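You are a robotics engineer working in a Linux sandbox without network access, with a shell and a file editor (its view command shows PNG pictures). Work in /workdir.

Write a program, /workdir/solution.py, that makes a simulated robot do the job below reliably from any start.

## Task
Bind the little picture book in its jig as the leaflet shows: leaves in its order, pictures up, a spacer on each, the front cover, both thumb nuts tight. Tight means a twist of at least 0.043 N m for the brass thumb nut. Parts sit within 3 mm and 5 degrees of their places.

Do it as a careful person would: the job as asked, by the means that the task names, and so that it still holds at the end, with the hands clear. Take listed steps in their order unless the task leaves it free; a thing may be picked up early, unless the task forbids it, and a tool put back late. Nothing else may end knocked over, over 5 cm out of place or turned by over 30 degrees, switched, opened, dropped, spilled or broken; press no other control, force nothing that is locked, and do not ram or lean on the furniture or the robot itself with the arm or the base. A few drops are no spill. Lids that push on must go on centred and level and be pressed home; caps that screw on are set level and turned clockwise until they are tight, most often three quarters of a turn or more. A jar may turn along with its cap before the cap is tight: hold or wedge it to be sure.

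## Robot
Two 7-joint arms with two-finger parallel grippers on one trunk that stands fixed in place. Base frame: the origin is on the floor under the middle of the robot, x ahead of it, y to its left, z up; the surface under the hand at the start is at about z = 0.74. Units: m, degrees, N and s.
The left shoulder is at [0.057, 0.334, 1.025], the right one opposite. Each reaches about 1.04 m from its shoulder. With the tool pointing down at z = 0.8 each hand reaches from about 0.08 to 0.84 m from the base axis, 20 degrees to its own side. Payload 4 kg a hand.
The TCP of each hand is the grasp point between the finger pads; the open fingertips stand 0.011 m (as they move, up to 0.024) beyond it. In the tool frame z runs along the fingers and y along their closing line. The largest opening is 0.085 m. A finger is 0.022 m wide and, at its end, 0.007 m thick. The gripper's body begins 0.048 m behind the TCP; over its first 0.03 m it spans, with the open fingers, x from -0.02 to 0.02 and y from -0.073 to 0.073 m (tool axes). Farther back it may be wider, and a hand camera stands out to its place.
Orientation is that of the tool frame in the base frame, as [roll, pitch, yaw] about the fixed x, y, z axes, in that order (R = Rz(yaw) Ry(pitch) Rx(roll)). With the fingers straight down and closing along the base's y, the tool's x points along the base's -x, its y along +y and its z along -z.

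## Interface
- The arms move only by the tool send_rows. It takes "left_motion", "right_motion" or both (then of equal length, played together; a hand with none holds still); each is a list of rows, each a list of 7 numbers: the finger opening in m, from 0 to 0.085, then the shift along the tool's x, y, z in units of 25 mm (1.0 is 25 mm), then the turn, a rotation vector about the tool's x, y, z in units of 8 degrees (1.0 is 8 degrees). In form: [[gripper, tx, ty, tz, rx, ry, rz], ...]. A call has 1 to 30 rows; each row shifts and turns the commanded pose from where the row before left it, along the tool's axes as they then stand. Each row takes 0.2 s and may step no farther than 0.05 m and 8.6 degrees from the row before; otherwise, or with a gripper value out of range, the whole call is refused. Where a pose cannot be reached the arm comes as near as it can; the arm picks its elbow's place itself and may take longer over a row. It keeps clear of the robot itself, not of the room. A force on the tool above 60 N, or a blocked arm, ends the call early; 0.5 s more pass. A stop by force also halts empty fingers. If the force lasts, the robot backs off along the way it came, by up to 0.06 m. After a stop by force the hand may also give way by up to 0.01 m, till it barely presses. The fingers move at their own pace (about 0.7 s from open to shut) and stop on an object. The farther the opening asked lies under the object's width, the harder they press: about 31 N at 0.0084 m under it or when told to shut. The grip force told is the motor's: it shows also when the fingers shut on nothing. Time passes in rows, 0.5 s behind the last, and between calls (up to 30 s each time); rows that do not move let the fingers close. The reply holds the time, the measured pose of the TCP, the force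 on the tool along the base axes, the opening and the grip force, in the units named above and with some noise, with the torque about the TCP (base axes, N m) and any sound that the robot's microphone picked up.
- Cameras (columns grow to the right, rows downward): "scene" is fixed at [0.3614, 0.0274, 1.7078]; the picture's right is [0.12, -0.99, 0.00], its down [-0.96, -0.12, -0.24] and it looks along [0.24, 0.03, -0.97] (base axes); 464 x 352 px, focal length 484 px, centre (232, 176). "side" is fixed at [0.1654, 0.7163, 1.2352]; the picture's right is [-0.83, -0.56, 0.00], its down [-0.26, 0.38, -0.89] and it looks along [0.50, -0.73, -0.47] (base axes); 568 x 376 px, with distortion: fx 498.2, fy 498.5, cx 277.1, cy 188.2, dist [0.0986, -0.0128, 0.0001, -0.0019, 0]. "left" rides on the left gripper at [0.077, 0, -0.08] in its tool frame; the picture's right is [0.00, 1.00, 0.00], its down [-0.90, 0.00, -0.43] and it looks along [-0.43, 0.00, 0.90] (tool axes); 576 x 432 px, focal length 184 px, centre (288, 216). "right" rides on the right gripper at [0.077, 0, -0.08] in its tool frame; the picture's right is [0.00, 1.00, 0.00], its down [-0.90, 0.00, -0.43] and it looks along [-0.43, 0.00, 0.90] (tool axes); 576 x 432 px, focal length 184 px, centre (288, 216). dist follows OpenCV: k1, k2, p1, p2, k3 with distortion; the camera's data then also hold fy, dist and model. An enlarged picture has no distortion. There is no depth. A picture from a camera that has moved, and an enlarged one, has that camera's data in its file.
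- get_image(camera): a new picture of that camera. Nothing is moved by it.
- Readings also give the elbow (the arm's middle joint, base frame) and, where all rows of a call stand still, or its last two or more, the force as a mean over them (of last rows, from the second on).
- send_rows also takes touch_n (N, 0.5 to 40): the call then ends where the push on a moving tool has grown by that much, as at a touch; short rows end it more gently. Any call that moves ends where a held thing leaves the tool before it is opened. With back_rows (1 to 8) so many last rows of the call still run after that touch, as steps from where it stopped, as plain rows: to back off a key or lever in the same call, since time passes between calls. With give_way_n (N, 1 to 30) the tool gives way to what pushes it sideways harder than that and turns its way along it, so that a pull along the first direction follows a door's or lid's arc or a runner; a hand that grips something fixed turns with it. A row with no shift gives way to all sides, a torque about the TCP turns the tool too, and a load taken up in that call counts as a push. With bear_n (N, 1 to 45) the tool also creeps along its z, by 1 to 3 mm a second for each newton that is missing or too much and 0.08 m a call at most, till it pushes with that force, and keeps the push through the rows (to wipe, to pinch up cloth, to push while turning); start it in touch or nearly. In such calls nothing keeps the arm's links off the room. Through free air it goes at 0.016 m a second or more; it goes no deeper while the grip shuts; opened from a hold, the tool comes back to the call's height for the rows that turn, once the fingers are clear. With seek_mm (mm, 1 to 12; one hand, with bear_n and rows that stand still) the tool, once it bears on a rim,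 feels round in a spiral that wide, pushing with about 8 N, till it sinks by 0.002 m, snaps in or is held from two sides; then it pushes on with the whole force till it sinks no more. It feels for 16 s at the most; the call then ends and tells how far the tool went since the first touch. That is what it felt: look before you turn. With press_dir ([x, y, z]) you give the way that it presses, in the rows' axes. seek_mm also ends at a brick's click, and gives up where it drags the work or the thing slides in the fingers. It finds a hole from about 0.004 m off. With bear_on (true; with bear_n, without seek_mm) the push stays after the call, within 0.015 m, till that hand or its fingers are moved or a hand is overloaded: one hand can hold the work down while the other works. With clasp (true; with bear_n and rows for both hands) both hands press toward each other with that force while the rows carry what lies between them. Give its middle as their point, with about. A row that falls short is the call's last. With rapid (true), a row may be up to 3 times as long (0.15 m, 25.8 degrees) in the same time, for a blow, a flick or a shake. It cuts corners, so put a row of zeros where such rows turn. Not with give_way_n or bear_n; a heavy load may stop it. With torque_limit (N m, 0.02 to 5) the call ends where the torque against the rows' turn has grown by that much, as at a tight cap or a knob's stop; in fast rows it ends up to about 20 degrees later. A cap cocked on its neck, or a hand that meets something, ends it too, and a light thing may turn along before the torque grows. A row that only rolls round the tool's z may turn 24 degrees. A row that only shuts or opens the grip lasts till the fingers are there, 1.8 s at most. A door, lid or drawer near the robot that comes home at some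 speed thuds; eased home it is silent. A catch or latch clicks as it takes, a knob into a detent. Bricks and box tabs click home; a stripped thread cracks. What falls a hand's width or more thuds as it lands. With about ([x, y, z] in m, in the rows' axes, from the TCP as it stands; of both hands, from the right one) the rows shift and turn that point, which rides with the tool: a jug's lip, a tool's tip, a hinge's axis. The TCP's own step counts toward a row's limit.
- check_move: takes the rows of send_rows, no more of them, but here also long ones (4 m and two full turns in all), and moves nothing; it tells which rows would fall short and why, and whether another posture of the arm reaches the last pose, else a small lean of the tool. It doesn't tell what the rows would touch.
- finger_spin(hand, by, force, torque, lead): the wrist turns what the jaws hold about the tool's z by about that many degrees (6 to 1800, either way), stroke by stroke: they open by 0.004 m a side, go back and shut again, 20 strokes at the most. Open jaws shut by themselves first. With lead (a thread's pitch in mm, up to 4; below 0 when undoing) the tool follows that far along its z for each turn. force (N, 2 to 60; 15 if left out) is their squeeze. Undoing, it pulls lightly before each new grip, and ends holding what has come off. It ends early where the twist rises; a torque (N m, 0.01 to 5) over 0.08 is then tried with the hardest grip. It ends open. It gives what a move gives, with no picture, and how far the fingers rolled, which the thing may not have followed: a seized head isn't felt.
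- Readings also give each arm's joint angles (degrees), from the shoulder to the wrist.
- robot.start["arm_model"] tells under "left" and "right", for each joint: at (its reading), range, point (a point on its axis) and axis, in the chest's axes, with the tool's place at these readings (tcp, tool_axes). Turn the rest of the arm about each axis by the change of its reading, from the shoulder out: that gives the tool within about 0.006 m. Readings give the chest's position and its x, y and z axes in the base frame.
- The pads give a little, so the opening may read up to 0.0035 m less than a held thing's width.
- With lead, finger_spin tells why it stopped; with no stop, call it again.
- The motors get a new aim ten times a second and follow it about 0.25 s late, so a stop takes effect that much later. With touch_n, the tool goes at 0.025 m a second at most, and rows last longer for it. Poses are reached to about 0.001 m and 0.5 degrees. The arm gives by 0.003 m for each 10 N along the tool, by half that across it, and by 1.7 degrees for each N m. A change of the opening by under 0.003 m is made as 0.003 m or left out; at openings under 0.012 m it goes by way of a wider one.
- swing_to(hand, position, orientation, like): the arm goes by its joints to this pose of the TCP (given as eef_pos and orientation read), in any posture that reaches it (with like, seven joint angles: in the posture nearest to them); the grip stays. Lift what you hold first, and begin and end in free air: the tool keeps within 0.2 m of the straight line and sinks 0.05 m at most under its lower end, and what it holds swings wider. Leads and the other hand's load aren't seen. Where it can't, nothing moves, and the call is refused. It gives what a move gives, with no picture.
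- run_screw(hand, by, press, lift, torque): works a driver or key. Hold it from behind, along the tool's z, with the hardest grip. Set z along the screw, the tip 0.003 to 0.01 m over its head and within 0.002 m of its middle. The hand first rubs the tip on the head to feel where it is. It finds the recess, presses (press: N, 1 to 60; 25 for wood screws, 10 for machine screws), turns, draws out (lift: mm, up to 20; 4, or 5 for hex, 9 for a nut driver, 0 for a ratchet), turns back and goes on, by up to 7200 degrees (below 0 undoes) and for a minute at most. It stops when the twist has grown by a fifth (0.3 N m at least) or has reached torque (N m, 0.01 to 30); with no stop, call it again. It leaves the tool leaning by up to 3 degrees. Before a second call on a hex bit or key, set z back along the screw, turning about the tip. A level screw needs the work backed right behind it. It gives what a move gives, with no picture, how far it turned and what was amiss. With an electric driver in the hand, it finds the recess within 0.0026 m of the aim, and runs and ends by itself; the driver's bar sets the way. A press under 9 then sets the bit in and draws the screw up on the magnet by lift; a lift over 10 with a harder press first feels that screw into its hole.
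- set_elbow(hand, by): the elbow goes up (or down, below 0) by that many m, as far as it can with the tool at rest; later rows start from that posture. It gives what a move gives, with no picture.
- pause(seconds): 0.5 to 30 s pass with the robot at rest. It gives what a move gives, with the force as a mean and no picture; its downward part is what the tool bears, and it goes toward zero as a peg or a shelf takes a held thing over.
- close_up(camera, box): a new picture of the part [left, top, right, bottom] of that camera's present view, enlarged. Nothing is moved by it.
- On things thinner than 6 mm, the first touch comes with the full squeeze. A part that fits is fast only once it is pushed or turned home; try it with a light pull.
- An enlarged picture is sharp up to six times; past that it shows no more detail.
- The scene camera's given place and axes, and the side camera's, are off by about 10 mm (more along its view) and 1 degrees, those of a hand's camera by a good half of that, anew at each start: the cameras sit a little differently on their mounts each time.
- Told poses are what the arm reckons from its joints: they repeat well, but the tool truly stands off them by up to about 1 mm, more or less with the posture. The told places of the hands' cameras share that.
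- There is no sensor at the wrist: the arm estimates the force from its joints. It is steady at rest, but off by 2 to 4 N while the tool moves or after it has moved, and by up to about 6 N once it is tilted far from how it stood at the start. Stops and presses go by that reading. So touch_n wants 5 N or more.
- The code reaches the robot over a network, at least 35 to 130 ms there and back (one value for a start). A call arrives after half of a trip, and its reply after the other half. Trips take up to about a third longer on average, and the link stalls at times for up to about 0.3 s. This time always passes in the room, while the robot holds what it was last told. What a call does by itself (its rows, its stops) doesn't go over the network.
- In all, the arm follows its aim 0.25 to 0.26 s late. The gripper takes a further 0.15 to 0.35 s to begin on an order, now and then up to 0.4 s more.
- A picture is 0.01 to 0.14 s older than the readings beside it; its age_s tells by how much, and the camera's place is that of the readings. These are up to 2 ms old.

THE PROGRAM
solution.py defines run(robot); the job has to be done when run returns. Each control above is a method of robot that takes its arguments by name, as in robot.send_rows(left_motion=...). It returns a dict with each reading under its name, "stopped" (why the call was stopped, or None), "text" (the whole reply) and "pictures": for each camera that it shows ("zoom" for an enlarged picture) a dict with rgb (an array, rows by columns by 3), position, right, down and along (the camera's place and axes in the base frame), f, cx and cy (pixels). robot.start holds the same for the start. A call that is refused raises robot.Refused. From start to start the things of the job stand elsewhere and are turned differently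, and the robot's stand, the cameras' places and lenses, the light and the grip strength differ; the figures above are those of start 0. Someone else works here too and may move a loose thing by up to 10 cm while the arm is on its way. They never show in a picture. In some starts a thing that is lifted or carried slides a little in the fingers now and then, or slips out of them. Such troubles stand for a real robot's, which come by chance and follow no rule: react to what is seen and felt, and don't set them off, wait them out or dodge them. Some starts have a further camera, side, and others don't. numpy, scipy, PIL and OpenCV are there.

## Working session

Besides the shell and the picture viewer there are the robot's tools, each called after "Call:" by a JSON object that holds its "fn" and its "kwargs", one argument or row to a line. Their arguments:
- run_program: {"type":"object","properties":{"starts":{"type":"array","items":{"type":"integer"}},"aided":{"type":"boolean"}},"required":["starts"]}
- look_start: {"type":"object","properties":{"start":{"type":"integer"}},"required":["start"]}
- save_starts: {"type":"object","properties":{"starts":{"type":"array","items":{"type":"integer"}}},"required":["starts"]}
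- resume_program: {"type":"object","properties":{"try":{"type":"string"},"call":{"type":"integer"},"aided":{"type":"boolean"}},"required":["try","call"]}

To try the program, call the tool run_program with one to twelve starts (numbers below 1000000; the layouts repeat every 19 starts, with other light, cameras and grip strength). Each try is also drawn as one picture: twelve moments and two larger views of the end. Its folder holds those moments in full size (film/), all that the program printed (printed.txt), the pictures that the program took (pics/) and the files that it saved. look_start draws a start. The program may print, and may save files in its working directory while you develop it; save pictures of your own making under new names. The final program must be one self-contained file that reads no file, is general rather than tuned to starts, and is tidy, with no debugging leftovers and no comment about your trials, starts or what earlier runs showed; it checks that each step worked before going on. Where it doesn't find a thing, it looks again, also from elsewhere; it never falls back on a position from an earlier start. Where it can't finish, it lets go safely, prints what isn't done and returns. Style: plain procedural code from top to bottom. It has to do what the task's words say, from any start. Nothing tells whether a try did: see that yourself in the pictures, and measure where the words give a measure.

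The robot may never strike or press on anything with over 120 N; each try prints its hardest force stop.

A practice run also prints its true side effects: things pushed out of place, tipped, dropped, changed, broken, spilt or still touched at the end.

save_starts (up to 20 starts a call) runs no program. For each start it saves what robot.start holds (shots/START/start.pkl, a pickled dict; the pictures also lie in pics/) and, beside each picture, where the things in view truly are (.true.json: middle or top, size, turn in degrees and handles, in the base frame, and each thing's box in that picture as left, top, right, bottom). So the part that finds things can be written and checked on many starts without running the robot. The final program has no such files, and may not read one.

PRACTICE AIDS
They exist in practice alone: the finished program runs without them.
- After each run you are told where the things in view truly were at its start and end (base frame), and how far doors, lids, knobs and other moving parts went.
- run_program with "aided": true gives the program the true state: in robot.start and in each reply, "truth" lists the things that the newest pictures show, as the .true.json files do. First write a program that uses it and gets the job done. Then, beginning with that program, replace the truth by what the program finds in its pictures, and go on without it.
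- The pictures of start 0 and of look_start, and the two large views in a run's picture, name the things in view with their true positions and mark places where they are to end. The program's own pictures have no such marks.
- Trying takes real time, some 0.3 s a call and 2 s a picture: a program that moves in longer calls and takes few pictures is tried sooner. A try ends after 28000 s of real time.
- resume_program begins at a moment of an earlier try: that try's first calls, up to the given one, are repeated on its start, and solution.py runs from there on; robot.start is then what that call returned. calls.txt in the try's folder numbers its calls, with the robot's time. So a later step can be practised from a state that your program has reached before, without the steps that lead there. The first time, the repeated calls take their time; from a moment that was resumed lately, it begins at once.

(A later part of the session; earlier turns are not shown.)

View /workdir/v/a.png

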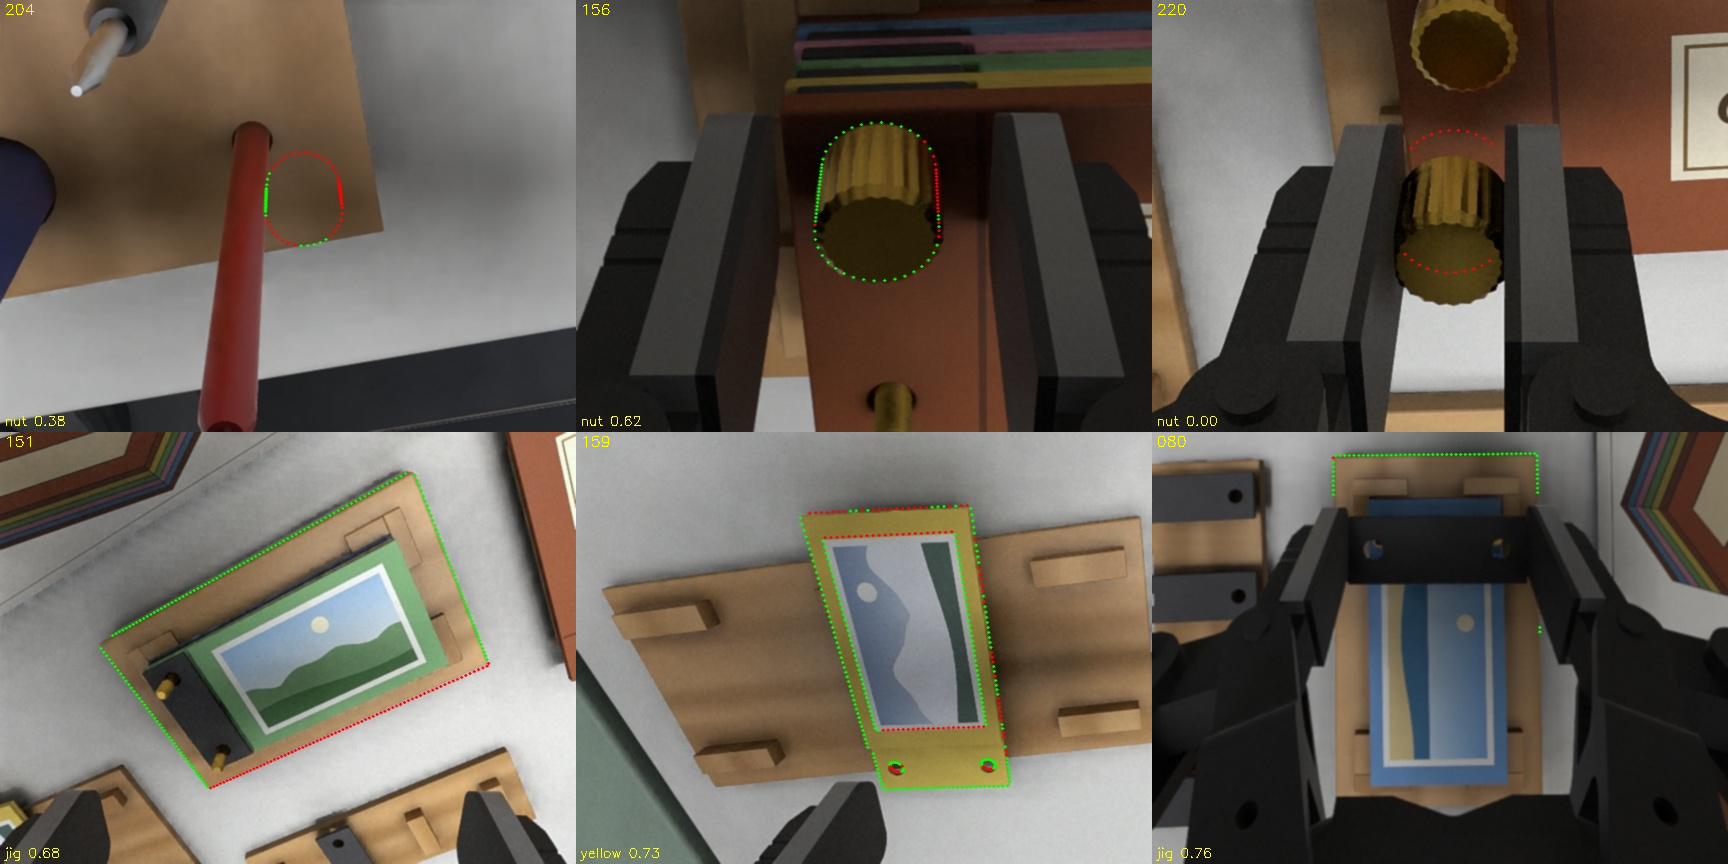

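```bash
cd /workdir && wc -l src/*.py && cat src/p1.py
```

```text
   70 src/dbg.py
   15 src/e3.py
   10 src/e4.py
   11 src/e5.py
   10 src/e6.py
   26 src/e7.py
    8 src/e8.py
  277 src/p1.py
  479 src/p2.py
  463 src/p3.py
  124 src/vis.py
 1493 total
"""Bind the picture book in its jig, guided by the two hand cameras.

Poses are 4 x 4 matrices in metres; the sizes of the parts are in millimetres.
A flat part's frame lies on its underside midway between its holes, with x toward
the punched end. The jig's frame is that of a leaf lying on the back cover.
A nut's frame lies in the middle of its open end.
"""
from itertools import product
from types import SimpleNamespace

import cv2
import numpy as np
from numpy.linalg import inv, norm
from scipy.optimize import least_squares
from scipy.spatial.transform import Rotation

MM = 0.001
TABLE = 0.74
REST = TABLE + 0.014
HANDS = ("left", "right")
SIDE = {"left": 1, "right": -1}
MID_HEADING = {"left": -50, "right": 50}    # camera direction at the middle of the last joint's range
REACH = 0.728                               # shoulder to wrist, with the elbow still bent
CLEAR = TABLE + 0.062                       # just above the posts and nuts

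LEAVES = ("blue", "pink", "green", "yellow")
NAMES = {"jig": "jig", "spacer": "spacer", "cover": "front cover", "nut": "thumb nut",
         **{colour: colour + " leaf" for colour in LEAVES}}
NEAR, FAR, STEP, HALF = 11.0, -105.0, -12.0, 28.0
HOLE_Y, HOLE_R = 20.0, 3.25
STUB, LEAF, SPACER, COVER = 2.0, 4.5, 2.2, 4.0
SPACER_HALF = 10.5
PICTURE = (-97.3, -21.0, 22.6)
LABEL = (-92.4, -30.0, 13.1)
JIG = (-122.7, 28.7, 44.8)
JIG_TOP, JIG_FOOT = -4.0, -17.0
POST_R, POST_TOP = 2.5, 29.3
NUT_R, NUT_H, PITCH = 6.8, 12.0, 0.8
TIGHT = 0.08                                # N m, well over what the job asks
STROKE = 96                                 # degrees that a leaning hand turns a nut at a time
PAD = 11.0                                  # half the width of a finger

# Log chromaticity of each material against the white table.
TINT = {
    "blue": (-0.30, 0.02, 0.28), "pink": (0.16, -0.15, -0.01), "green": (-0.09, 0.20, -0.11),
    "yellow": (0.29, 0.18, -0.47), "cover": (0.45, -0.05, -0.40), "jig": (0.24, 0.04, -0.28),
    "nut": (0.40, 0.19, -0.59), "spacer": (0.0, 0.0, 0.0),
}

S = SimpleNamespace()


class Setback(Exception):
    """A step did not work as planned."""


# ---------------------------------------------------------------- geometry

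def pose(R=np.eye(3), p=(0, 0, 0)):
    T = np.eye(4)
    T[:3, :3], T[:3, 3] = R, p
    return T


def shift(x=0.0, y=0.0, z=0.0):
    return pose(p=(x, y, z))


def rot(axis, degrees):
    return Rotation.from_euler(axis, degrees, degrees=True).as_matrix()


def nudge(v):
    return pose(Rotation.from_rotvec(v[3:]).as_matrix(), v[:3])


def apply(T, points):
    return np.asarray(points, float) @ T[:3, :3].T + T[:3, 3]


def grid(xs, ys, zs):
    return np.array(list(product(xs, ys, zs)), float)


def yaw_of(T):
    return np.degrees(np.arctan2(T[1, 0], T[0, 0]))


def slant(T):
    return np.degrees(np.arccos(np.clip(T[2, 2], -1, 1)))


def level(T):
    return pose(rot("z", yaw_of(T)), T[:3, 3])


def downward(heading, lean=0.0):
    """Fingers down, the camera toward heading, the wrist leaning away from the camera."""
    return rot("z", heading) @ rot("y", -lean) @ rot("x", 180)


def heading_of(hand, T):
    heading = np.degrees(np.arctan2(T[0, 1], -T[1, 1]))
    return MID_HEADING[hand] + (heading - MID_HEADING[hand] + 180) % 360 - 180


def fingertip(opening):
    """How far the fingertips stand beyond the TCP at this opening, in mm."""
    return np.sqrt(57.15 ** 2 - (opening / MM / 2 - 5.4) ** 2) - 32.7


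def fingertips(T, opening):
    half = opening / MM / 2
    return apply(T, grid((-PAD, PAD), (-half, half), [fingertip(opening)]) * MM)


def bounds(kind):
    """The box around a part, in mm."""
    if kind == "jig":
        return np.array([[JIG[0], -JIG[2], JIG_FOOT], [JIG[1], JIG[2], POST_TOP]])
    if kind == "nut":
        return np.array([[-NUT_R, -NUT_R, 0], [NUT_R, NUT_R, NUT_H]])
    if kind == "spacer":
        return np.array([[-SPACER_HALF, -HALF, 0], [SPACER_HALF, HALF, SPACER]])
    return np.array([[FAR, -HALF, 0], [NEAR, HALF, COVER if kind == "cover" else LEAF]])


def corners(kind, T, margin=0.0):
    return apply(T, grid(*(bounds(kind) + [[-margin], [margin]]).T) * MM)


def middle(kind, T):
    return corners(kind, T).mean(0)


# ---------------------------------------------------------------- moving

def tool(hand):
    R = Rotation.from_euler("xyz", S.reading[hand + "_orientation"], degrees=True).as_matrix()
    return pose(R, S.reading[hand + "_eef_pos"])


def opening(hand):
    return S.reading[hand + "_grip_width"]


def stretch(hand, T):
    return norm(apply(T, (0, 0, -S.hand_length)) - S.shoulder[hand])


def drawn_in(hand, T):
    """This pose, drawn toward the shoulder if the arm is too short for it."""
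    arm = apply(T, (0, 0, -S.hand_length)) - S.shoulder[hand]
    share = np.sqrt((REACH + 0.002) ** 2 - arm[2] ** 2) / norm(arm[:2])
    return shift(*arm[:2] * min(0.0, share - 1)) @ T


def path(hand, start, goal, step):
    """Poses along a straight line, turning the way round that the last joint allows."""
    h0, h1 = heading_of(hand, start), heading_of(hand, goal)
    R0 = rot("z", -h0) @ start[:3, :3]
    turn = Rotation.from_matrix(rot("z", -h1) @ goal[:3, :3] @ R0.T).as_rotvec()
    way = goal[:3, 3] - start[:3, 3]
    count = int(np.ceil(max(norm(way) / step, (abs(h1 - h0) + np.degrees(norm(turn))) / 8, 1)))
    return [pose(rot("z", h0 + s * (h1 - h0)) @ Rotation.from_rotvec(s * turn).as_matrix() @ R0,
                 start[:3, 3] + s * way) for s in np.arange(1, count + 1) / count]


def follow(hand, poses, **options):
    """Send the hand through these poses; gives the reason if it stopped early."""
    for first in range(0, len(poses), 30):
        chain = [S.aim[hand]] + poses[first:first + 30]
        rows = []
        for a, b in zip(chain, chain[1:]):
            d = inv(a) @ b
            turn = Rotation.from_matrix(d[:3, :3]).as_rotvec(degrees=True)
            rows.append([float(v) for v in (S.jaw[hand], *(d[:3, 3] / 0.025), *(turn / 8))])
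        S.reading = S.robot.send_rows(**{hand + "_motion": rows}, **options)
        now, goal = tool(hand), chain[-1]
        off = inv(goal) @ now
        near = norm(off[:3, 3]) < 0.003 and Rotation.from_matrix(off[:3, :3]).magnitude() < 0.03
        if S.reading["stopped"] or not near:
            S.aim[hand] = now
        else:
            S.aim[hand] = goal @ nudge(0.1 * np.r_[off[:3, 3], Rotation.from_matrix(off[:3, :3]).as_rotvec()])
        if S.reading["stopped"]:
            return S.reading["stopped"]
    return None


def move(hand, goal, step=0.027):
    """Go to a pose through free air."""
    goal = drawn_in(hand, goal)
    for _ in range(3):
        stopped = follow(hand, [drawn_in(hand, T) for T in path(hand, S.aim[hand], goal, step)])
        if stopped:
            raise Setback(f"the {hand} hand was stopped: {stopped}")
        if norm((S.aim[hand] - goal)[:3, 3]) < 0.001 and np.abs(S.aim[hand] - goal).max() < 0.02:
            return
    raise Setback(f"the {hand} hand falls short of its aim")


def creep(hand, goal, step=0.003, touch=6):
    """Go slowly toward a pose until something is felt; gives how far short it ended."""
    follow(hand, path(hand, S.aim[hand], goal, step), touch_n=touch)
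    return norm(tool(hand)[:3, 3] - goal[:3, 3])


def set_jaw(hand, width):
    S.jaw[hand] = float(np.clip(width, 0, 0.085))
    follow(hand, [S.aim[hand]] * 2)


def raised(hand, T, height):
    """This pose, lifted if need be till the fingertips and their load are at that height."""
    points = fingertips(T, 0.03)
    if S.held and S.held.hand == hand:
        points = np.vstack([points, corners(S.held.kind, T @ S.held.pose)])
    return shift(z=max(0.0, height - points[:, 2].min())) @ T


def travel(hand, goal, height=CLEAR):
    """Up to a safe height, across, and down to the goal."""
    for stop in (raised(hand, S.aim[hand], height), raised(hand, goal, height), goal):
        if np.abs(stop - S.aim[hand]).max() > 0.002:
            move(hand, stop)


def steer(hand, goal, lead_in):
    """Come down on a pose from a little above; gives the aim that makes up for the joints' friction."""
    move(hand, shift(z=lead_in) @ goal)
    move(hand, goal, 0.003)
    return pose(p=goal[:3, 3] - tool(hand)[:3, 3]) @ S.aim[hand]


def parking(hand):
    return pose(downward(MID_HEADING[hand]), (0.36, 0.40 * SIDE[hand], TABLE + 0.27))


def use(hand):
    """Make room for this hand by parking the other."""
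    other = HANDS[1 - HANDS.index(hand)]
    if norm(S.aim[other][:3, 3] - parking(other)[:3, 3]) > 0.01:
        travel(other, parking(other), TABLE + 0.17)


def possible(hand, T):
    """Is this pose within the arm's reach and clear of the table and the leaflet?"""
    bulk = apply(T, np.vstack([grid((60, 100), (-20, 20), (-62, -100)), grid([95], (-50, 50), [-130]),
                               grid((-55, 20), (-30, 30), [-60]), grid([0], (-73, 73), [-30])]) * MM)
    across, _, above = apply(inv(S.leaflet), bulk).T
    return (stretch(hand, T) < REACH and abs(heading_of(hand, T) - MID_HEADING[hand]) < 150
            and bulk[:, 2].min() > TABLE + 0.03 and not np.any((abs(across) < 0.225) & (above < 0.012)))


def strain(hand, stops):
    """How awkward these poses are for an arm; infinite if one cannot be taken."""
    if not all(stretch(hand, T) < REACH for T in stops) or not all(possible(hand, T) for T in stops):
        return np.inf
    longest = max(stretch(hand, T) for T in stops)
    twist = max(abs(heading_of(hand, T) - MID_HEADING[hand]) for T in stops)
    return twist / 60 + 30 * longest + 600 * max(0.0, longest - 0.705)


def unfold(hand):
    """Park an arm with its elbow out and every joint far from its ends."""
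    goal = parking(hand)
    angles = Rotation.from_matrix(goal[:3, :3]).as_euler("xyz", degrees=True)
    joints = S.reading[hand + "_joint angles"]
    if joints[1] > 0 and joints[5] > 0:
        move(hand, raised(hand, S.aim[hand], TABLE + 0.2))
        move(hand, goal)
        return
    S.reading = S.robot.swing_to(hand=hand, position=goal[:3, 3].tolist(), orientation=angles.tolist(),
                                 like=[-60, 25, -70, 105, 25, 70, 0])
    S.aim[hand] = tool(hand)
```

```bash
cd /workdir && cat src/p2.py
```

```text
# ---------------------------------------------------------------- pictures

def camera_pose(picture):
    u, _, v = np.linalg.svd(np.stack([picture["right"], picture["down"], picture["along"]], 1))
    return pose(u @ v, picture["position"])


def pixels(lens, points):
    """Where points in the camera's frame fall in its picture."""
    depth = np.maximum(points[..., 2:], 0.001)
    return lens.centre + lens.f * points[..., :2] / depth


def sample(image, uv):
    flat = np.asarray(uv, np.float32).reshape(-1, uv.shape[-2], 2)
    values = cv2.remap(image, flat[..., 0], flat[..., 1], cv2.INTER_LINEAR, borderMode=cv2.BORDER_REPLICATE)
    return values.reshape(uv.shape[:-1] + (3,))


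def tint(rgb):
    log = np.log(rgb + 6.0)
    return log - log.mean(-1, keepdims=True)


def tint_distance(rgb, wanted, spread=(0.85, 1.4)):
    """How unlike a colour is to the wanted tint, which shade makes deeper and glare paler."""
    seen, wanted = tint(rgb), np.asarray(wanted)
    strength = np.clip(seen @ wanted / (wanted @ wanted + 1e-9), *spread)
    return norm(seen - strength[..., None] * wanted, axis=-1)


def white_balance(rgb):
    colours = cv2.blur(rgb.astype(np.float32), (5, 5)).reshape(-1, 3)
    colours = colours[(colours.max(1) < 250) & (norm(tint(colours), axis=1) < 0.25)]
    white = np.median(colours[colours.mean(1) >= np.percentile(colours.mean(1), 85)], 0)
    return white.mean() / white


def gripper_boxes(hand, T):
    """Boxes around the fingers, their links and the palm, as (pose, corner, corner) in mm."""
    half, tip = opening(hand) / MM / 2, fingertip(opening(hand))
    boxes = [(T, (-38, -45, -120), (32, 45, -47))]
    for s in (-1, 1):
        for x, y0, y1, z0, z1 in ((12.5, half - 1, half + 9, tip - 40, tip + 1),
                                  (10, half + 5, half + 22, tip - 48, tip - 12),
                                  (20, half + 2, half + 33, -50, tip - 36),
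                                  (20, half / 2, half + 33, -60, tip - 52)):
            boxes.append((T, (-x, min(s * y0, s * y1), z0), (x, max(s * y0, s * y1), z1)))
    return boxes


def look(hand, points=None):
    """A picture from a hand's camera, enlarged around these points."""
    lens = S.lens[hand]
    centre, half = lens.size / 2, lens.size / 2
    if points is not None:
        uv = pixels(lens, apply(inv(tool(hand) @ S.mount[hand] @ S.correction[hand]), points))
        low, high = np.clip(uv.min(0), 0, lens.size), np.clip(uv.max(0), 0, lens.size)
        half = lens.size / 2 * np.clip(((high - low) / lens.size).max(), 1 / 6, 1)
        centre = np.clip((low + high) / 2, half, lens.size - half)
    box = [int(round(v)) for v in (*(centre - half), *(centre + half))]
    picture = S.robot.close_up(camera=hand, box=box)["pictures"]["zoom"]
    told = camera_pose(picture)
    hand_pose = told @ inv(S.mount[hand])
    image = cv2.GaussianBlur((picture["rgb"] * lens.gain).astype(np.float32), (0, 0), 0.7)
    blockers = gripper_boxes(hand, hand_pose)
    if S.leaflet is not None:
        blockers.append((S.leaflet, (-220, -5, -8), (220, 345, -1)))
    return SimpleNamespace(image=image, f=picture["f"], centre=np.array([picture["cx"], picture["cy"]]) - 0.5,
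                           told=told, camera=told @ S.correction[hand], tool=hand_pose, blockers=blockers)


def visible(view, points):
    """Which points lie inside the picture with no blocker in front of them."""
    local = apply(inv(view.camera), points)
    uv = pixels(view, local)
    seen = (local[:, 2] > 0.02) & (uv > 3).all(1) & (uv < np.array(view.image.shape[1::-1]) - 4).all(1)
    for T, low, high in view.blockers:
        eye = apply(inv(T), view.camera[:3, 3]) / MM
        ray = apply(inv(T), points) / MM - eye + 1e-9
        a, b = (low - eye) / ray, (high - eye) / ray
        seen &= np.minimum(a, b).max(1) > np.minimum(np.maximum(a, b).min(1), 1)
    return seen


def rectify(view, points):
    """The picture's colours at a grid of points, and where they can be seen."""
    seen = visible(view, points[::3, ::3].reshape(-1, 3)).reshape(points[::3, ::3].shape[:2])
    seen = seen.repeat(3, 0).repeat(3, 1)[:points.shape[0], :points.shape[1]]
    return sample(view.image, pixels(view, apply(inv(view.camera), points))), seen


# ---------------------------------------------------------------- outlines of the parts
# An outline is an array of rows: point, direction along the edge, direction out of the material.

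def edge(a, b, out):
    a, b = np.array(a, float), np.array(b, float)
    length = norm(b - a)
    s = np.linspace(1 / length, 1 - 1 / length, max(2, int(length / 2)))[:, None]
    return np.hstack([a + s * (b - a), np.tile([*(b - a) / length, *out], (len(s), 1))])


def block_edges(x0, x1, y, low, high, eye):
    """Silhouette of a block's near end, far end and sides: the lower edge where a wall faces the eye."""
    walls = (((x1, -y), (x1, y), (1, 0)), ((x0, -y), (x0, y), (-1, 0)),
             ((x0, y), (x1, y), (0, 1)), ((x0, -y), (x1, -y), (0, -1)))
    edges = []
    for a, b, out in walls:
        z = low if np.dot(eye[:2] - a, out) > 0 else high
        edges.append(edge((*a, z), (*b, z), (*out, 0)))
    return edges


def print_edges(x0, x1, y, z, eye):
    return [e * [1, 1, 1, 1, 1, 1, -1, -1, 1] for e in block_edges(x0, x1, y, z, z, eye)]


def hole_edges(thickness, eye):
    """The rims of what shows through the two holes."""
    angle = (np.arange(28) + 0.5) * np.pi / 14
    radial = np.stack([np.cos(angle), np.sin(angle), 0 * angle], 1)
    edges = []
    for y in (-HOLE_Y, HOLE_Y):
        rim = (0, y, 0) + HOLE_R * radial
        rim[:, 2] = np.where(((eye - rim) * radial).sum(1) < 0, 0, thickness)
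        other = rim + (eye - rim) * ((thickness - 2 * rim[:, 2]) / (eye[2] - rim[:, 2]))[:, None]
        through = norm(other[:, :2] - (0, y), axis=1) < HOLE_R
        edges.append(np.hstack([rim, np.cross((0, 0, 1), radial), -radial])[through])
    return edges


def turned_edges(y, rings, eye, step):
    """Silhouette of a turned shape, given as rings of (radius, height)."""
    angles = np.arange(36) * np.pi / 18
    points = np.array([(r * np.cos(a), y + r * np.sin(a), z) for r, z in rings for a in angles])
    centre = points.mean(0)
    sight, *across = np.linalg.svd((centre - eye)[None])[2]
    flat = (points - eye) @ np.transpose(across) / ((points - eye) @ sight)[:, None]
    hull = points[cv2.convexHull(np.float32(flat * 1000), returnPoints=False).ravel()]
    rows = []
    for a, b in zip(hull, np.roll(hull, -1, 0)):
        out = np.cross(b - a, a - eye)
        out *= np.sign(out @ (a - centre)) / norm(out)
        count = max(1, int(norm(b - a) / step))
        rows += [(*(a + (k + 0.5) / count * (b - a)), *(b - a) / norm(b - a), *out) for k in range(count)]
    return np.array(rows)


def outlines(kind, eye):
    """A thing's outlines as seen from the eye, each with points that show its own colour."""
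    if kind == "nut":
        rings = ((NUT_R, 0), (NUT_R, NUT_H - 1), (NUT_R - 1, NUT_H))
        return [(turned_edges(0, rings, eye, 0.6), grid((-4, 0, 4), (-4, 0, 4), (2, 6)))]
    if kind == "posts":
        rings = ((POST_R, POST_TOP - 6.5), (POST_R, POST_TOP - 1.7), (1.4, POST_TOP))
        tips = [turned_edges(y, rings, eye, 0.4) for y in (-HOLE_Y, HOLE_Y)]
        return [(tip[tip[:, 2] > POST_TOP - 5.5], grid([0], [y], POST_TOP - np.arange(1.5, 5, 0.3)))
                for tip, y in zip(tips, (-HOLE_Y, HOLE_Y))]
    if kind == "jig":
        return [(np.vstack(block_edges(*JIG, JIG_FOOT, JIG_TOP, eye)),
                 np.vstack([grid(range(-115, 25, 6), (-41, 41), [JIG_TOP]),
                            grid((-119, 25), range(-36, 37, 6), [JIG_TOP])]))]
    if kind == "spacer":
        edges = block_edges(-SPACER_HALF, SPACER_HALF, HALF, 0, SPACER, eye) + hole_edges(SPACER, eye)
        return [(np.vstack(edges), grid((-4, 0, 4), range(-12, 13, 4), [SPACER]))]
    if kind == "cover":
        edges = block_edges(FAR, NEAR, HALF, 0, COVER, eye) + hole_edges(COVER, eye) + print_edges(*LABEL, COVER, eye)
    else:
        stub = block_edges(STEP + 3, NEAR, HALF, 0, STUB, eye)
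        edges = (block_edges(FAR, STEP, HALF, 0, LEAF, eye)[1:] + stub[:1] + stub[2:]
                 + hole_edges(STUB, eye) + print_edges(*PICTURE, LEAF, eye))
    return [(np.vstack(edges), grid((-16, -8, -4, 0, 4), range(-12, 13, 4), [STUB]))]


# ---------------------------------------------------------------- fitting outlines to a picture

def find_edges(view, T, kind, reach):
    """Look across each visible outline point for where the thing's colour ends.

    Gives rows of: point, picture normal, the edge's place along it, found or not, pixels a metre.
    """
    local = inv(view.camera) @ T
    found = [np.zeros((0, 8))]
    for outline, inside in outlines(kind, inv(local)[:3, 3] / MM):
        outline = outline[visible(view, apply(T, outline[:, :3] * MM))]
        inside = inside[visible(view, apply(T, inside * MM))]
        if len(outline) < 3 or len(inside) < 3:
            continue
        points = outline[:, :3] * MM
        uv = pixels(view, apply(local, points))
        along = pixels(view, apply(local, points + 0.2 * MM * outline[:, 3:6])) - uv
        along /= norm(along, axis=1, keepdims=True) + 1e-9
        outward = pixels(view, apply(local, points + 0.2 * MM * outline[:, 6:])) - uv
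        normal = along[:, ::-1] * (1, -1)
        normal *= np.sign((normal * outward).sum(1, keepdims=True))
        scale = view.f / np.median(apply(local, points)[:, 2])
        width = max(2.5, reach * scale)
        steps = np.arange(-int(width) - 4, int(width) + 5.0)
        profile = np.mean([sample(view.image, (uv + k * along)[:, None] + steps[:, None] * normal[:, None])
                           for k in (-1, 0, 1)], 0)
        own = np.median(sample(view.image, pixels(view, apply(local, inside * MM))), 0)
        brass = kind in ("nut", "posts")
        unlike = tint_distance(profile, TINT["nut"], (0.6, 2.2)) if brass else tint_distance(profile, tint(own))
        if kind == "spacer":
            unlike += 0.6 * np.maximum(0, np.log((profile.mean(-1) + 6) / (own.mean() + 6)) - 0.2)
        unlike = np.minimum(unlike, 0.45)
        rise = (unlike[:, 4:] + unlike[:, 3:-1] - unlike[:, 1:-3] - unlike[:, :-4]) / 2
        best = 1 + (rise * np.exp(-0.5 * (steps[2:-2] / width) ** 2))[:, 1:-1].argmax(1)
        each = np.arange(len(best))
        window = profile[each[:, None], best[:, None] + np.arange(-1, 6)]
        change = window[:, -1] - window[:, 0]
        if kind != "spacer":
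            change -= 0.9 * np.outer(change @ own, own) / (own @ own + 1e-9)
        weight = np.maximum(0, (np.diff(window, axis=1) * change[:, None]).sum(2)) ** 2 + 1e-9
        place = (normal * uv).sum(1) + steps[best + 2] + weight @ np.arange(-2.5, 3) / weight.sum(1)
        right_colour = unlike[each, best] < 0.2 if brass else tint_distance(own, TINT[kind], (0.5, 3)) < 0.16
        found.append(np.column_stack([points, normal, place, (rise[each, best] > 0.06) & right_colour,
                                      np.full(len(best), scale)]))
    return np.vstack(found)


def misfit(view, T, edges):
    """Distance in metres from each model point to the edge found for it."""
    uv = pixels(view, apply(inv(view.camera) @ T, edges[:, :3]))
    return ((uv * edges[:, 3:5]).sum(1) - edges[:, 5]) / edges[:, 7]


def fit(kind, guess, slack, views, reaches=(6, 4, 2.5, 1.5, 0.8, 0.6)):
    """Fit a thing's pose to pictures; slack is how far off the guess may be (3 mm values, 3 degree values)."""
    def errors(v, edges):
        return np.concatenate([misfit(view, guess @ nudge(v), e) for view, e in zip(views, edges)])

    slack, v = np.array(slack) * np.repeat([MM, np.pi / 180], 3), np.zeros(6)
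    for reach in np.array(reaches) * MM:
        edges = [find_edges(view, guess @ nudge(v), kind, reach) for view in views]
        used = [e[e[:, 6] > 0] for e in edges]
        if sum(len(e) for e in used) < 15:
            return SimpleNamespace(pose=guess, quality=0.0, edges=np.vstack(used))
        for _ in range(4):
            error = errors(v, used)
            slope = np.stack([errors(v + d, used) - error for d in 1e-5 * np.eye(6)], 1) / 1e-5
            weight = 1 / (1 + (error / max(0.35 * reach, 0.4 * MM)) ** 2) ** 2 / (1.4 * reach) ** 2
            v -= np.linalg.solve(slope.T @ (slope * weight[:, None]) + np.diag(slack ** -2),
                                 slope.T @ (weight * error) + v / slack ** 2)
    T, error, edges = guess @ nudge(v), errors(v, edges), np.vstack(edges)
    matched = (edges[:, 6] > 0) & (abs(error) < np.maximum(0.4 * MM, 1 / edges[:, 7]))
    whole = sum(len(outline) for outline, _ in outlines(kind, (inv(T) @ views[0].camera)[:3, 3] / MM))
    return SimpleNamespace(pose=T, quality=matched.sum() / max(len(edges), 0.35 * whole), edges=edges[matched])


# ---------------------------------------------------------------- finding things

def template(kind, yaw, cell):
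    """Weights that favour a thing's colour where it should be and punish it around."""
    low, high = bounds(kind)
    centre = (low + high) / 2
    radius = int((norm(high[:2] - centre[:2]) + 9) / cell)
    u, v = np.meshgrid(*[np.arange(-radius, radius + 1) * cell] * 2, indexing="ij")
    x, y, _ = np.moveaxis(np.stack([u, v, 0 * u], -1) @ rot("z", yaw) + centre, -1, 0)

    def beyond(x0, x1, half):
        return np.maximum(np.maximum(x0 - x, x - x1), abs(y) - half)

    out = np.hypot(x, y) - NUT_R if kind == "nut" else beyond(low[0], high[0], high[1])
    own, other = out < -0.5, (out > 2.5) & (out < 8)
    if kind == "jig":
        own &= beyond(FAR, NEAR, HALF) > 3
    elif kind == "cover":
        own &= beyond(*LABEL) > 1
        other |= beyond(*LABEL) < -1
    elif kind in LEAVES:
        own &= beyond(*PICTURE) > 0
    return np.float32(own / own.sum() - other / other.sum())


def candidates(view, kind, count, height, cell=1.5):
    """Rough poses of the likeliest things of a kind in a picture, from a top-down map of its colour."""
    xs, ys = np.arange(0.3, 0.95, cell * MM), np.arange(-0.6, 0.6, cell * MM)
    colours, seen = rectify(view, np.stack(np.meshgrid(xs, ys, [height], indexing="ij"), -1)[:, :, 0])
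    if kind == "spacer":
        shade = colours.mean(-1) / np.percentile(view.image.mean(-1), 92)
        match = np.exp(-(norm(tint(colours), axis=-1) / 0.16) ** 2) * np.clip((0.55 - shade) / 0.15, 0, 1)
    else:
        spread, tolerance = ((0.45, 2), 0.13) if kind == "nut" else ((0.8, 1.7), 0.08)
        match = np.exp(-(tint_distance(colours, TINT[kind], spread) / tolerance) ** 2)
    match = np.float32(np.where(seen, match, 0.3))
    yaws = [0] if kind == "nut" else range(0, 360 if kind in LEAVES + ("cover",) else 180, 6)
    score, turn = np.full(match.shape, -1.0), np.zeros(match.shape)
    for yaw in yaws:
        value = cv2.filter2D(match, -1, template(kind, yaw, cell))
        turn[value > score] = yaw
        score = np.maximum(score, value)
    rough = []
    for _ in range(count):
        i, j = np.unravel_index(score.argmax(), score.shape)
        if score[i, j] < 0.3:
            break
        cv2.circle(score, (int(j), int(i)), int(min(bounds(kind)[1, :2]) * 1.8 / cell), -1.0, -1)
        centre = bounds(kind).mean(0) * MM
        top = JIG_TOP if kind == "jig" else bounds(kind)[1, 2]
        for flip in (0, 180) if kind in LEAVES + ("cover", "jig") else (0,):
            rough.append(pose(rot("z", turn[i, j] + flip), (xs[i], ys[j], height)) @ shift(-centre[0], 0, -top * MM))
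    return rough


def spot(hand, kind, count=1):
    """The things of a kind that this hand's camera makes out from where it is, best first."""
    height = {"jig": TABLE + 0.018, "nut": TABLE + 0.009}.get(kind, REST + 0.002)
    slacks = {"jig": [(20, 20, 15, 1, 1, 10)], "nut": [(20, 20, 2, 0.1, 0.1, 0.1), (40, 40, 40, 0.1, 0.1, 0.1)]}
    found = []
    for guess in candidates(look(hand), kind, count + 3, height):
        places = [middle(kind, result.pose) for result in found]
        if len(places) >= count and all(norm(middle(kind, guess) - place) > 0.02 for place in places):
            break
        view = look(hand, corners(kind, guess, 16))
        results = [fit(kind, guess, slack, [view])
                   for slack in slacks.get(kind, [(20, 20, 15, 1, 1, 10), (30, 30, 30, 20, 20, 10)])]
        result = results[-1] if results[-1].quality > results[0].quality + 0.1 else results[0]
        if result.quality > 0.62 and TABLE - 0.015 < middle(kind, result.pose)[2] < CLEAR:
            if kind == "jig":
                result.quality += fit("posts", result.pose, (1, 1, 1, 0.1, 0.1, 0.5), [view], (1.5, 1)).quality / 4
            found.append(result)
    distinct = []
    for result in sorted(found, key=lambda result: -result.quality):
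        if all(norm(middle(kind, result.pose) - middle(kind, T)) > 0.01 for T in distinct):
            distinct.append(result.pose)
    return distinct


def vantage(point, aside=0.0, height=0.09):
    """The nearer hand, and a pose from which its camera looks down on a point."""
    hand = min(HANDS, key=lambda hand: norm(point - S.shoulder[hand]))
    bearing = np.degrees(np.arctan2(*(point - S.shoulder[hand])[1::-1]))
    for back, lean in product((0, 0.05, 0.1, 0.2, 0.3), range(0, 33, 8)):
        T = pose(downward(bearing, lean), point + rot("z", bearing) @ (-back, aside, height))
        if possible(hand, T):
            return hand, T
    raise Setback("no camera can be brought there")


def visit(hand, T):
    """Bring an open, empty hand to a pose and let it settle for a picture."""
    use(hand)
    S.jaw[hand] = 0.085
    far = norm((T - S.aim[hand])[:3, 3]) > 0.2
    travel(hand, T, TABLE + 0.17 if far else CLEAR)
    return hand


def search(kind, near=None, wanted=lambda T: True, count=1):
    """Look for a thing around a place, then from one lookout after another."""
    lookouts = [] if near is None else [vantage(np.r_[near[:2], TABLE], aside, 0.16) for aside in (0, 0.08, -0.08)]
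    for hand, heading, x, y in (("right", 180, 0.58, -0.05), ("left", 0, 0.58, 0.15), ("right", 180, 0.64, -0.25),
                                ("right", 150, 0.50, -0.15), ("left", -30, 0.50, 0.30), ("left", 0, 0.62, 0.05)):
        lookouts.append((hand, pose(downward(heading), (x, y, TABLE + 0.24))))
    for hand, lookout in lookouts:
        found = [T for T in spot(visit(hand, lookout), kind, count) if wanted(T)]
        if found:
            return found
    raise Setback(f"the {NAMES[kind]} is nowhere to be seen")


def examine(kind, T):
    """The pose of a part that may lie anyhow, from three close views."""
    point, views = middle(kind, T), []
    slack = (15, 15, 15, 0.1, 0.1, 0.1) if kind == "nut" else (15, 15, 15, 12, 12, 8)
    for aside in (0, 0.06, -0.06):
        views.append(look(visit(*vantage(point, aside)), corners(kind, T, 20)))
        views[-1].blockers += posts()
        result = fit(kind, T, slack, views, (10, 8, 6, 4, 2.5, 1.5, 0.8, 0.6))
        T = result.pose if result.quality > 0.45 else T
    if result.quality < 0.55:
        raise Setback(f"the {NAMES[kind]} cannot be made out from close by")
    return T


def posts():
    return [(S.jig, (-3, y - 3, 0), (3, y + 3, POST_TOP)) for y in (-HOLE_Y, HOLE_Y)]


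def measure_jig(hand, *blockers):
    """Bring the jig's pose up to date from a picture."""
    view = look(hand, corners("jig", S.jig, 8))
    view.blockers += [(S.jig, (FAR - 2, -HALF - 2, -1), (NEAR + 2, HALF + 2, S.height + 1)), *blockers]
    result = fit("jig", S.jig, (6, 6, 0.6, 0.2, 0.2, 3), [view])
    if result.quality < 0.55:
        raise Setback("the jig is not where it was")
    S.jig = level(result.pose)


def find_jig():
    """Measure the jig afresh, searching for it if it has been moved."""
    try:
        measure_jig(visit(*vantage(middle("jig", S.jig), height=0.11)))
    except Setback:
        T = level(search("jig", middle("jig", S.jig))[0])
        S.jig = T if T[:3, 0] @ S.jig[:3, 0] > 0 else T @ pose(rot("z", 180), ((JIG[0] + JIG[1]) * MM, 0, 0))
        measure_jig(visit(*vantage(middle("jig", S.jig), height=0.11)))


def calibrate(hand, kind, T):
    """Find how a hand's camera really sits, from views of one part as the hand turns over it."""
    use(hand)
    centre = middle(kind, T)
    toward = (S.shoulder[hand] - centre) * (1, 1, 0)
    over = centre + toward * max(0.03, norm(toward) - 0.62) / norm(toward)
    shots = []
    for turn, lean, height in ((0, 0, 0.17), (-115, 0, 0.11), (-55, -18, 0.12), (0, 0, 0.09), (0, 22, 0.11),
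                               (55, -18, 0.12), (115, 0, 0.11)):
        goal = pose(downward(MID_HEADING[hand] + turn, lean), over + (0, 0, height))
        if not possible(hand, goal):
            continue
        travel(hand, goal)
        follow(hand, [S.aim[hand]])
        view = look(hand, corners(kind, T, 18))
        result = fit(kind, T, (15, 15, 10, 2, 2, 5), [view], (12, 9, 6, 4, 2.5, 1.5, 0.8, 0.6))
        if result.quality > 0.7:
            shots.append((view, result.edges))
            T = result.pose if len(shots) == 1 else T
    if len(shots) < 5:
        raise Setback(f"the {hand} camera has too few views of the {NAMES[kind]}")

    def errors(v):
        for view, _ in shots:
            view.camera = view.told @ nudge(v[:6])
        return np.concatenate([misfit(view, T @ nudge(v[6:]), edges) for view, edges in shots]) / MM

    solution = least_squares(errors, np.zeros(12), x_scale=0.001)
    if np.std(solution.fun) > 0.7:
        raise Setback(f"the {hand} camera's views of the {NAMES[kind]} disagree")
    S.correction[hand] = nudge(solution.x[:6])
    return T @ nudge(solution.x[6:])


def leaflet_behind(jig):
    """The face of the leaflet that leans behind the jig: x across it, y up it, z out of it."""
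    foot = middle("jig", jig)
    return pose(rot("y", 38) @ np.array([[0, 0, -1], [-1, 0, 0], [0, 1, 0]]), (foot[0] + 0.07, foot[1], TABLE))


def read_leaflet():
    """The order of the leaves: each is drawn in full colour only in the step that adds it."""
    us, vs = np.arange(-0.36, 0.3, MM), np.arange(0.10, 0.36, MM)
    face = apply(S.leaflet, np.stack(np.meshgrid(us, vs, [0], indexing="ij"), -1)[:, :, 0])
    for hand, aside, back in (("left", 0.03, 0.13), ("right", -0.03, 0.13), ("left", 0.08, 0.18)):
        use(hand)
        travel(hand, pose(downward(0, 38), S.leaflet[:3, 3] + (-back, aside, 0.33)), TABLE + 0.17)
        colours, seen = rectify(look(hand, face[::50, ::37].reshape(-1, 3)), face)
        places = {}
        for colour in LEAVES:
            match = np.exp(-(tint_distance(colours, TINT[colour], (0.9, 3)) / 0.1) ** 2) * seen
            mass = cv2.GaussianBlur(np.float32(match), (0, 0), 14)
            i, j = np.unravel_index(mass.argmax(), mass.shape)
            peak = mass[i, j]
            cv2.circle(mass, (int(j), int(i)), 50, 0.0, -1)
            if peak > 0.05 and peak > 1.4 * mass.max():
                places[colour] = (i, j)
        if len(places) == len(LEAVES):
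            S.leaflet = S.leaflet @ shift(np.mean([us[i] for i, _ in places.values()]) + 0.041)
            top = max(j for _, j in places.values())
            return sorted(places, key=lambda colour: (round((top - places[colour][1]) / 95), places[colour][0]))
    raise Setback("the leaflet cannot be read")


def set_up(robot):
    S.robot, S.reading, S.leaflet, S.held, S.height = robot, robot.start, None, None, 0.0
    S.aim, S.jaw, S.lens, S.mount, S.correction, S.shoulder = {}, {}, {}, {}, {}, {}
    chest = pose(np.transpose(robot.start["chest axes"]), robot.start["chest position"])
    for hand in HANDS:
        picture = robot.start["pictures"][hand]
        arm = robot.start["arm_model"][hand]
        S.aim[hand], S.jaw[hand] = tool(hand), 0.085
        S.lens[hand] = SimpleNamespace(f=picture["f"], centre=np.array([picture["cx"], picture["cy"]]),
                                       size=np.array(picture["rgb"].shape[1::-1]), gain=white_balance(picture["rgb"]))
        S.mount[hand], S.correction[hand] = inv(tool(hand)) @ camera_pose(picture), np.eye(4)
        S.shoulder[hand] = apply(chest, arm["point"][1])
        S.hand_length = norm(np.subtract(arm["tcp"], arm["point"][5]))
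```

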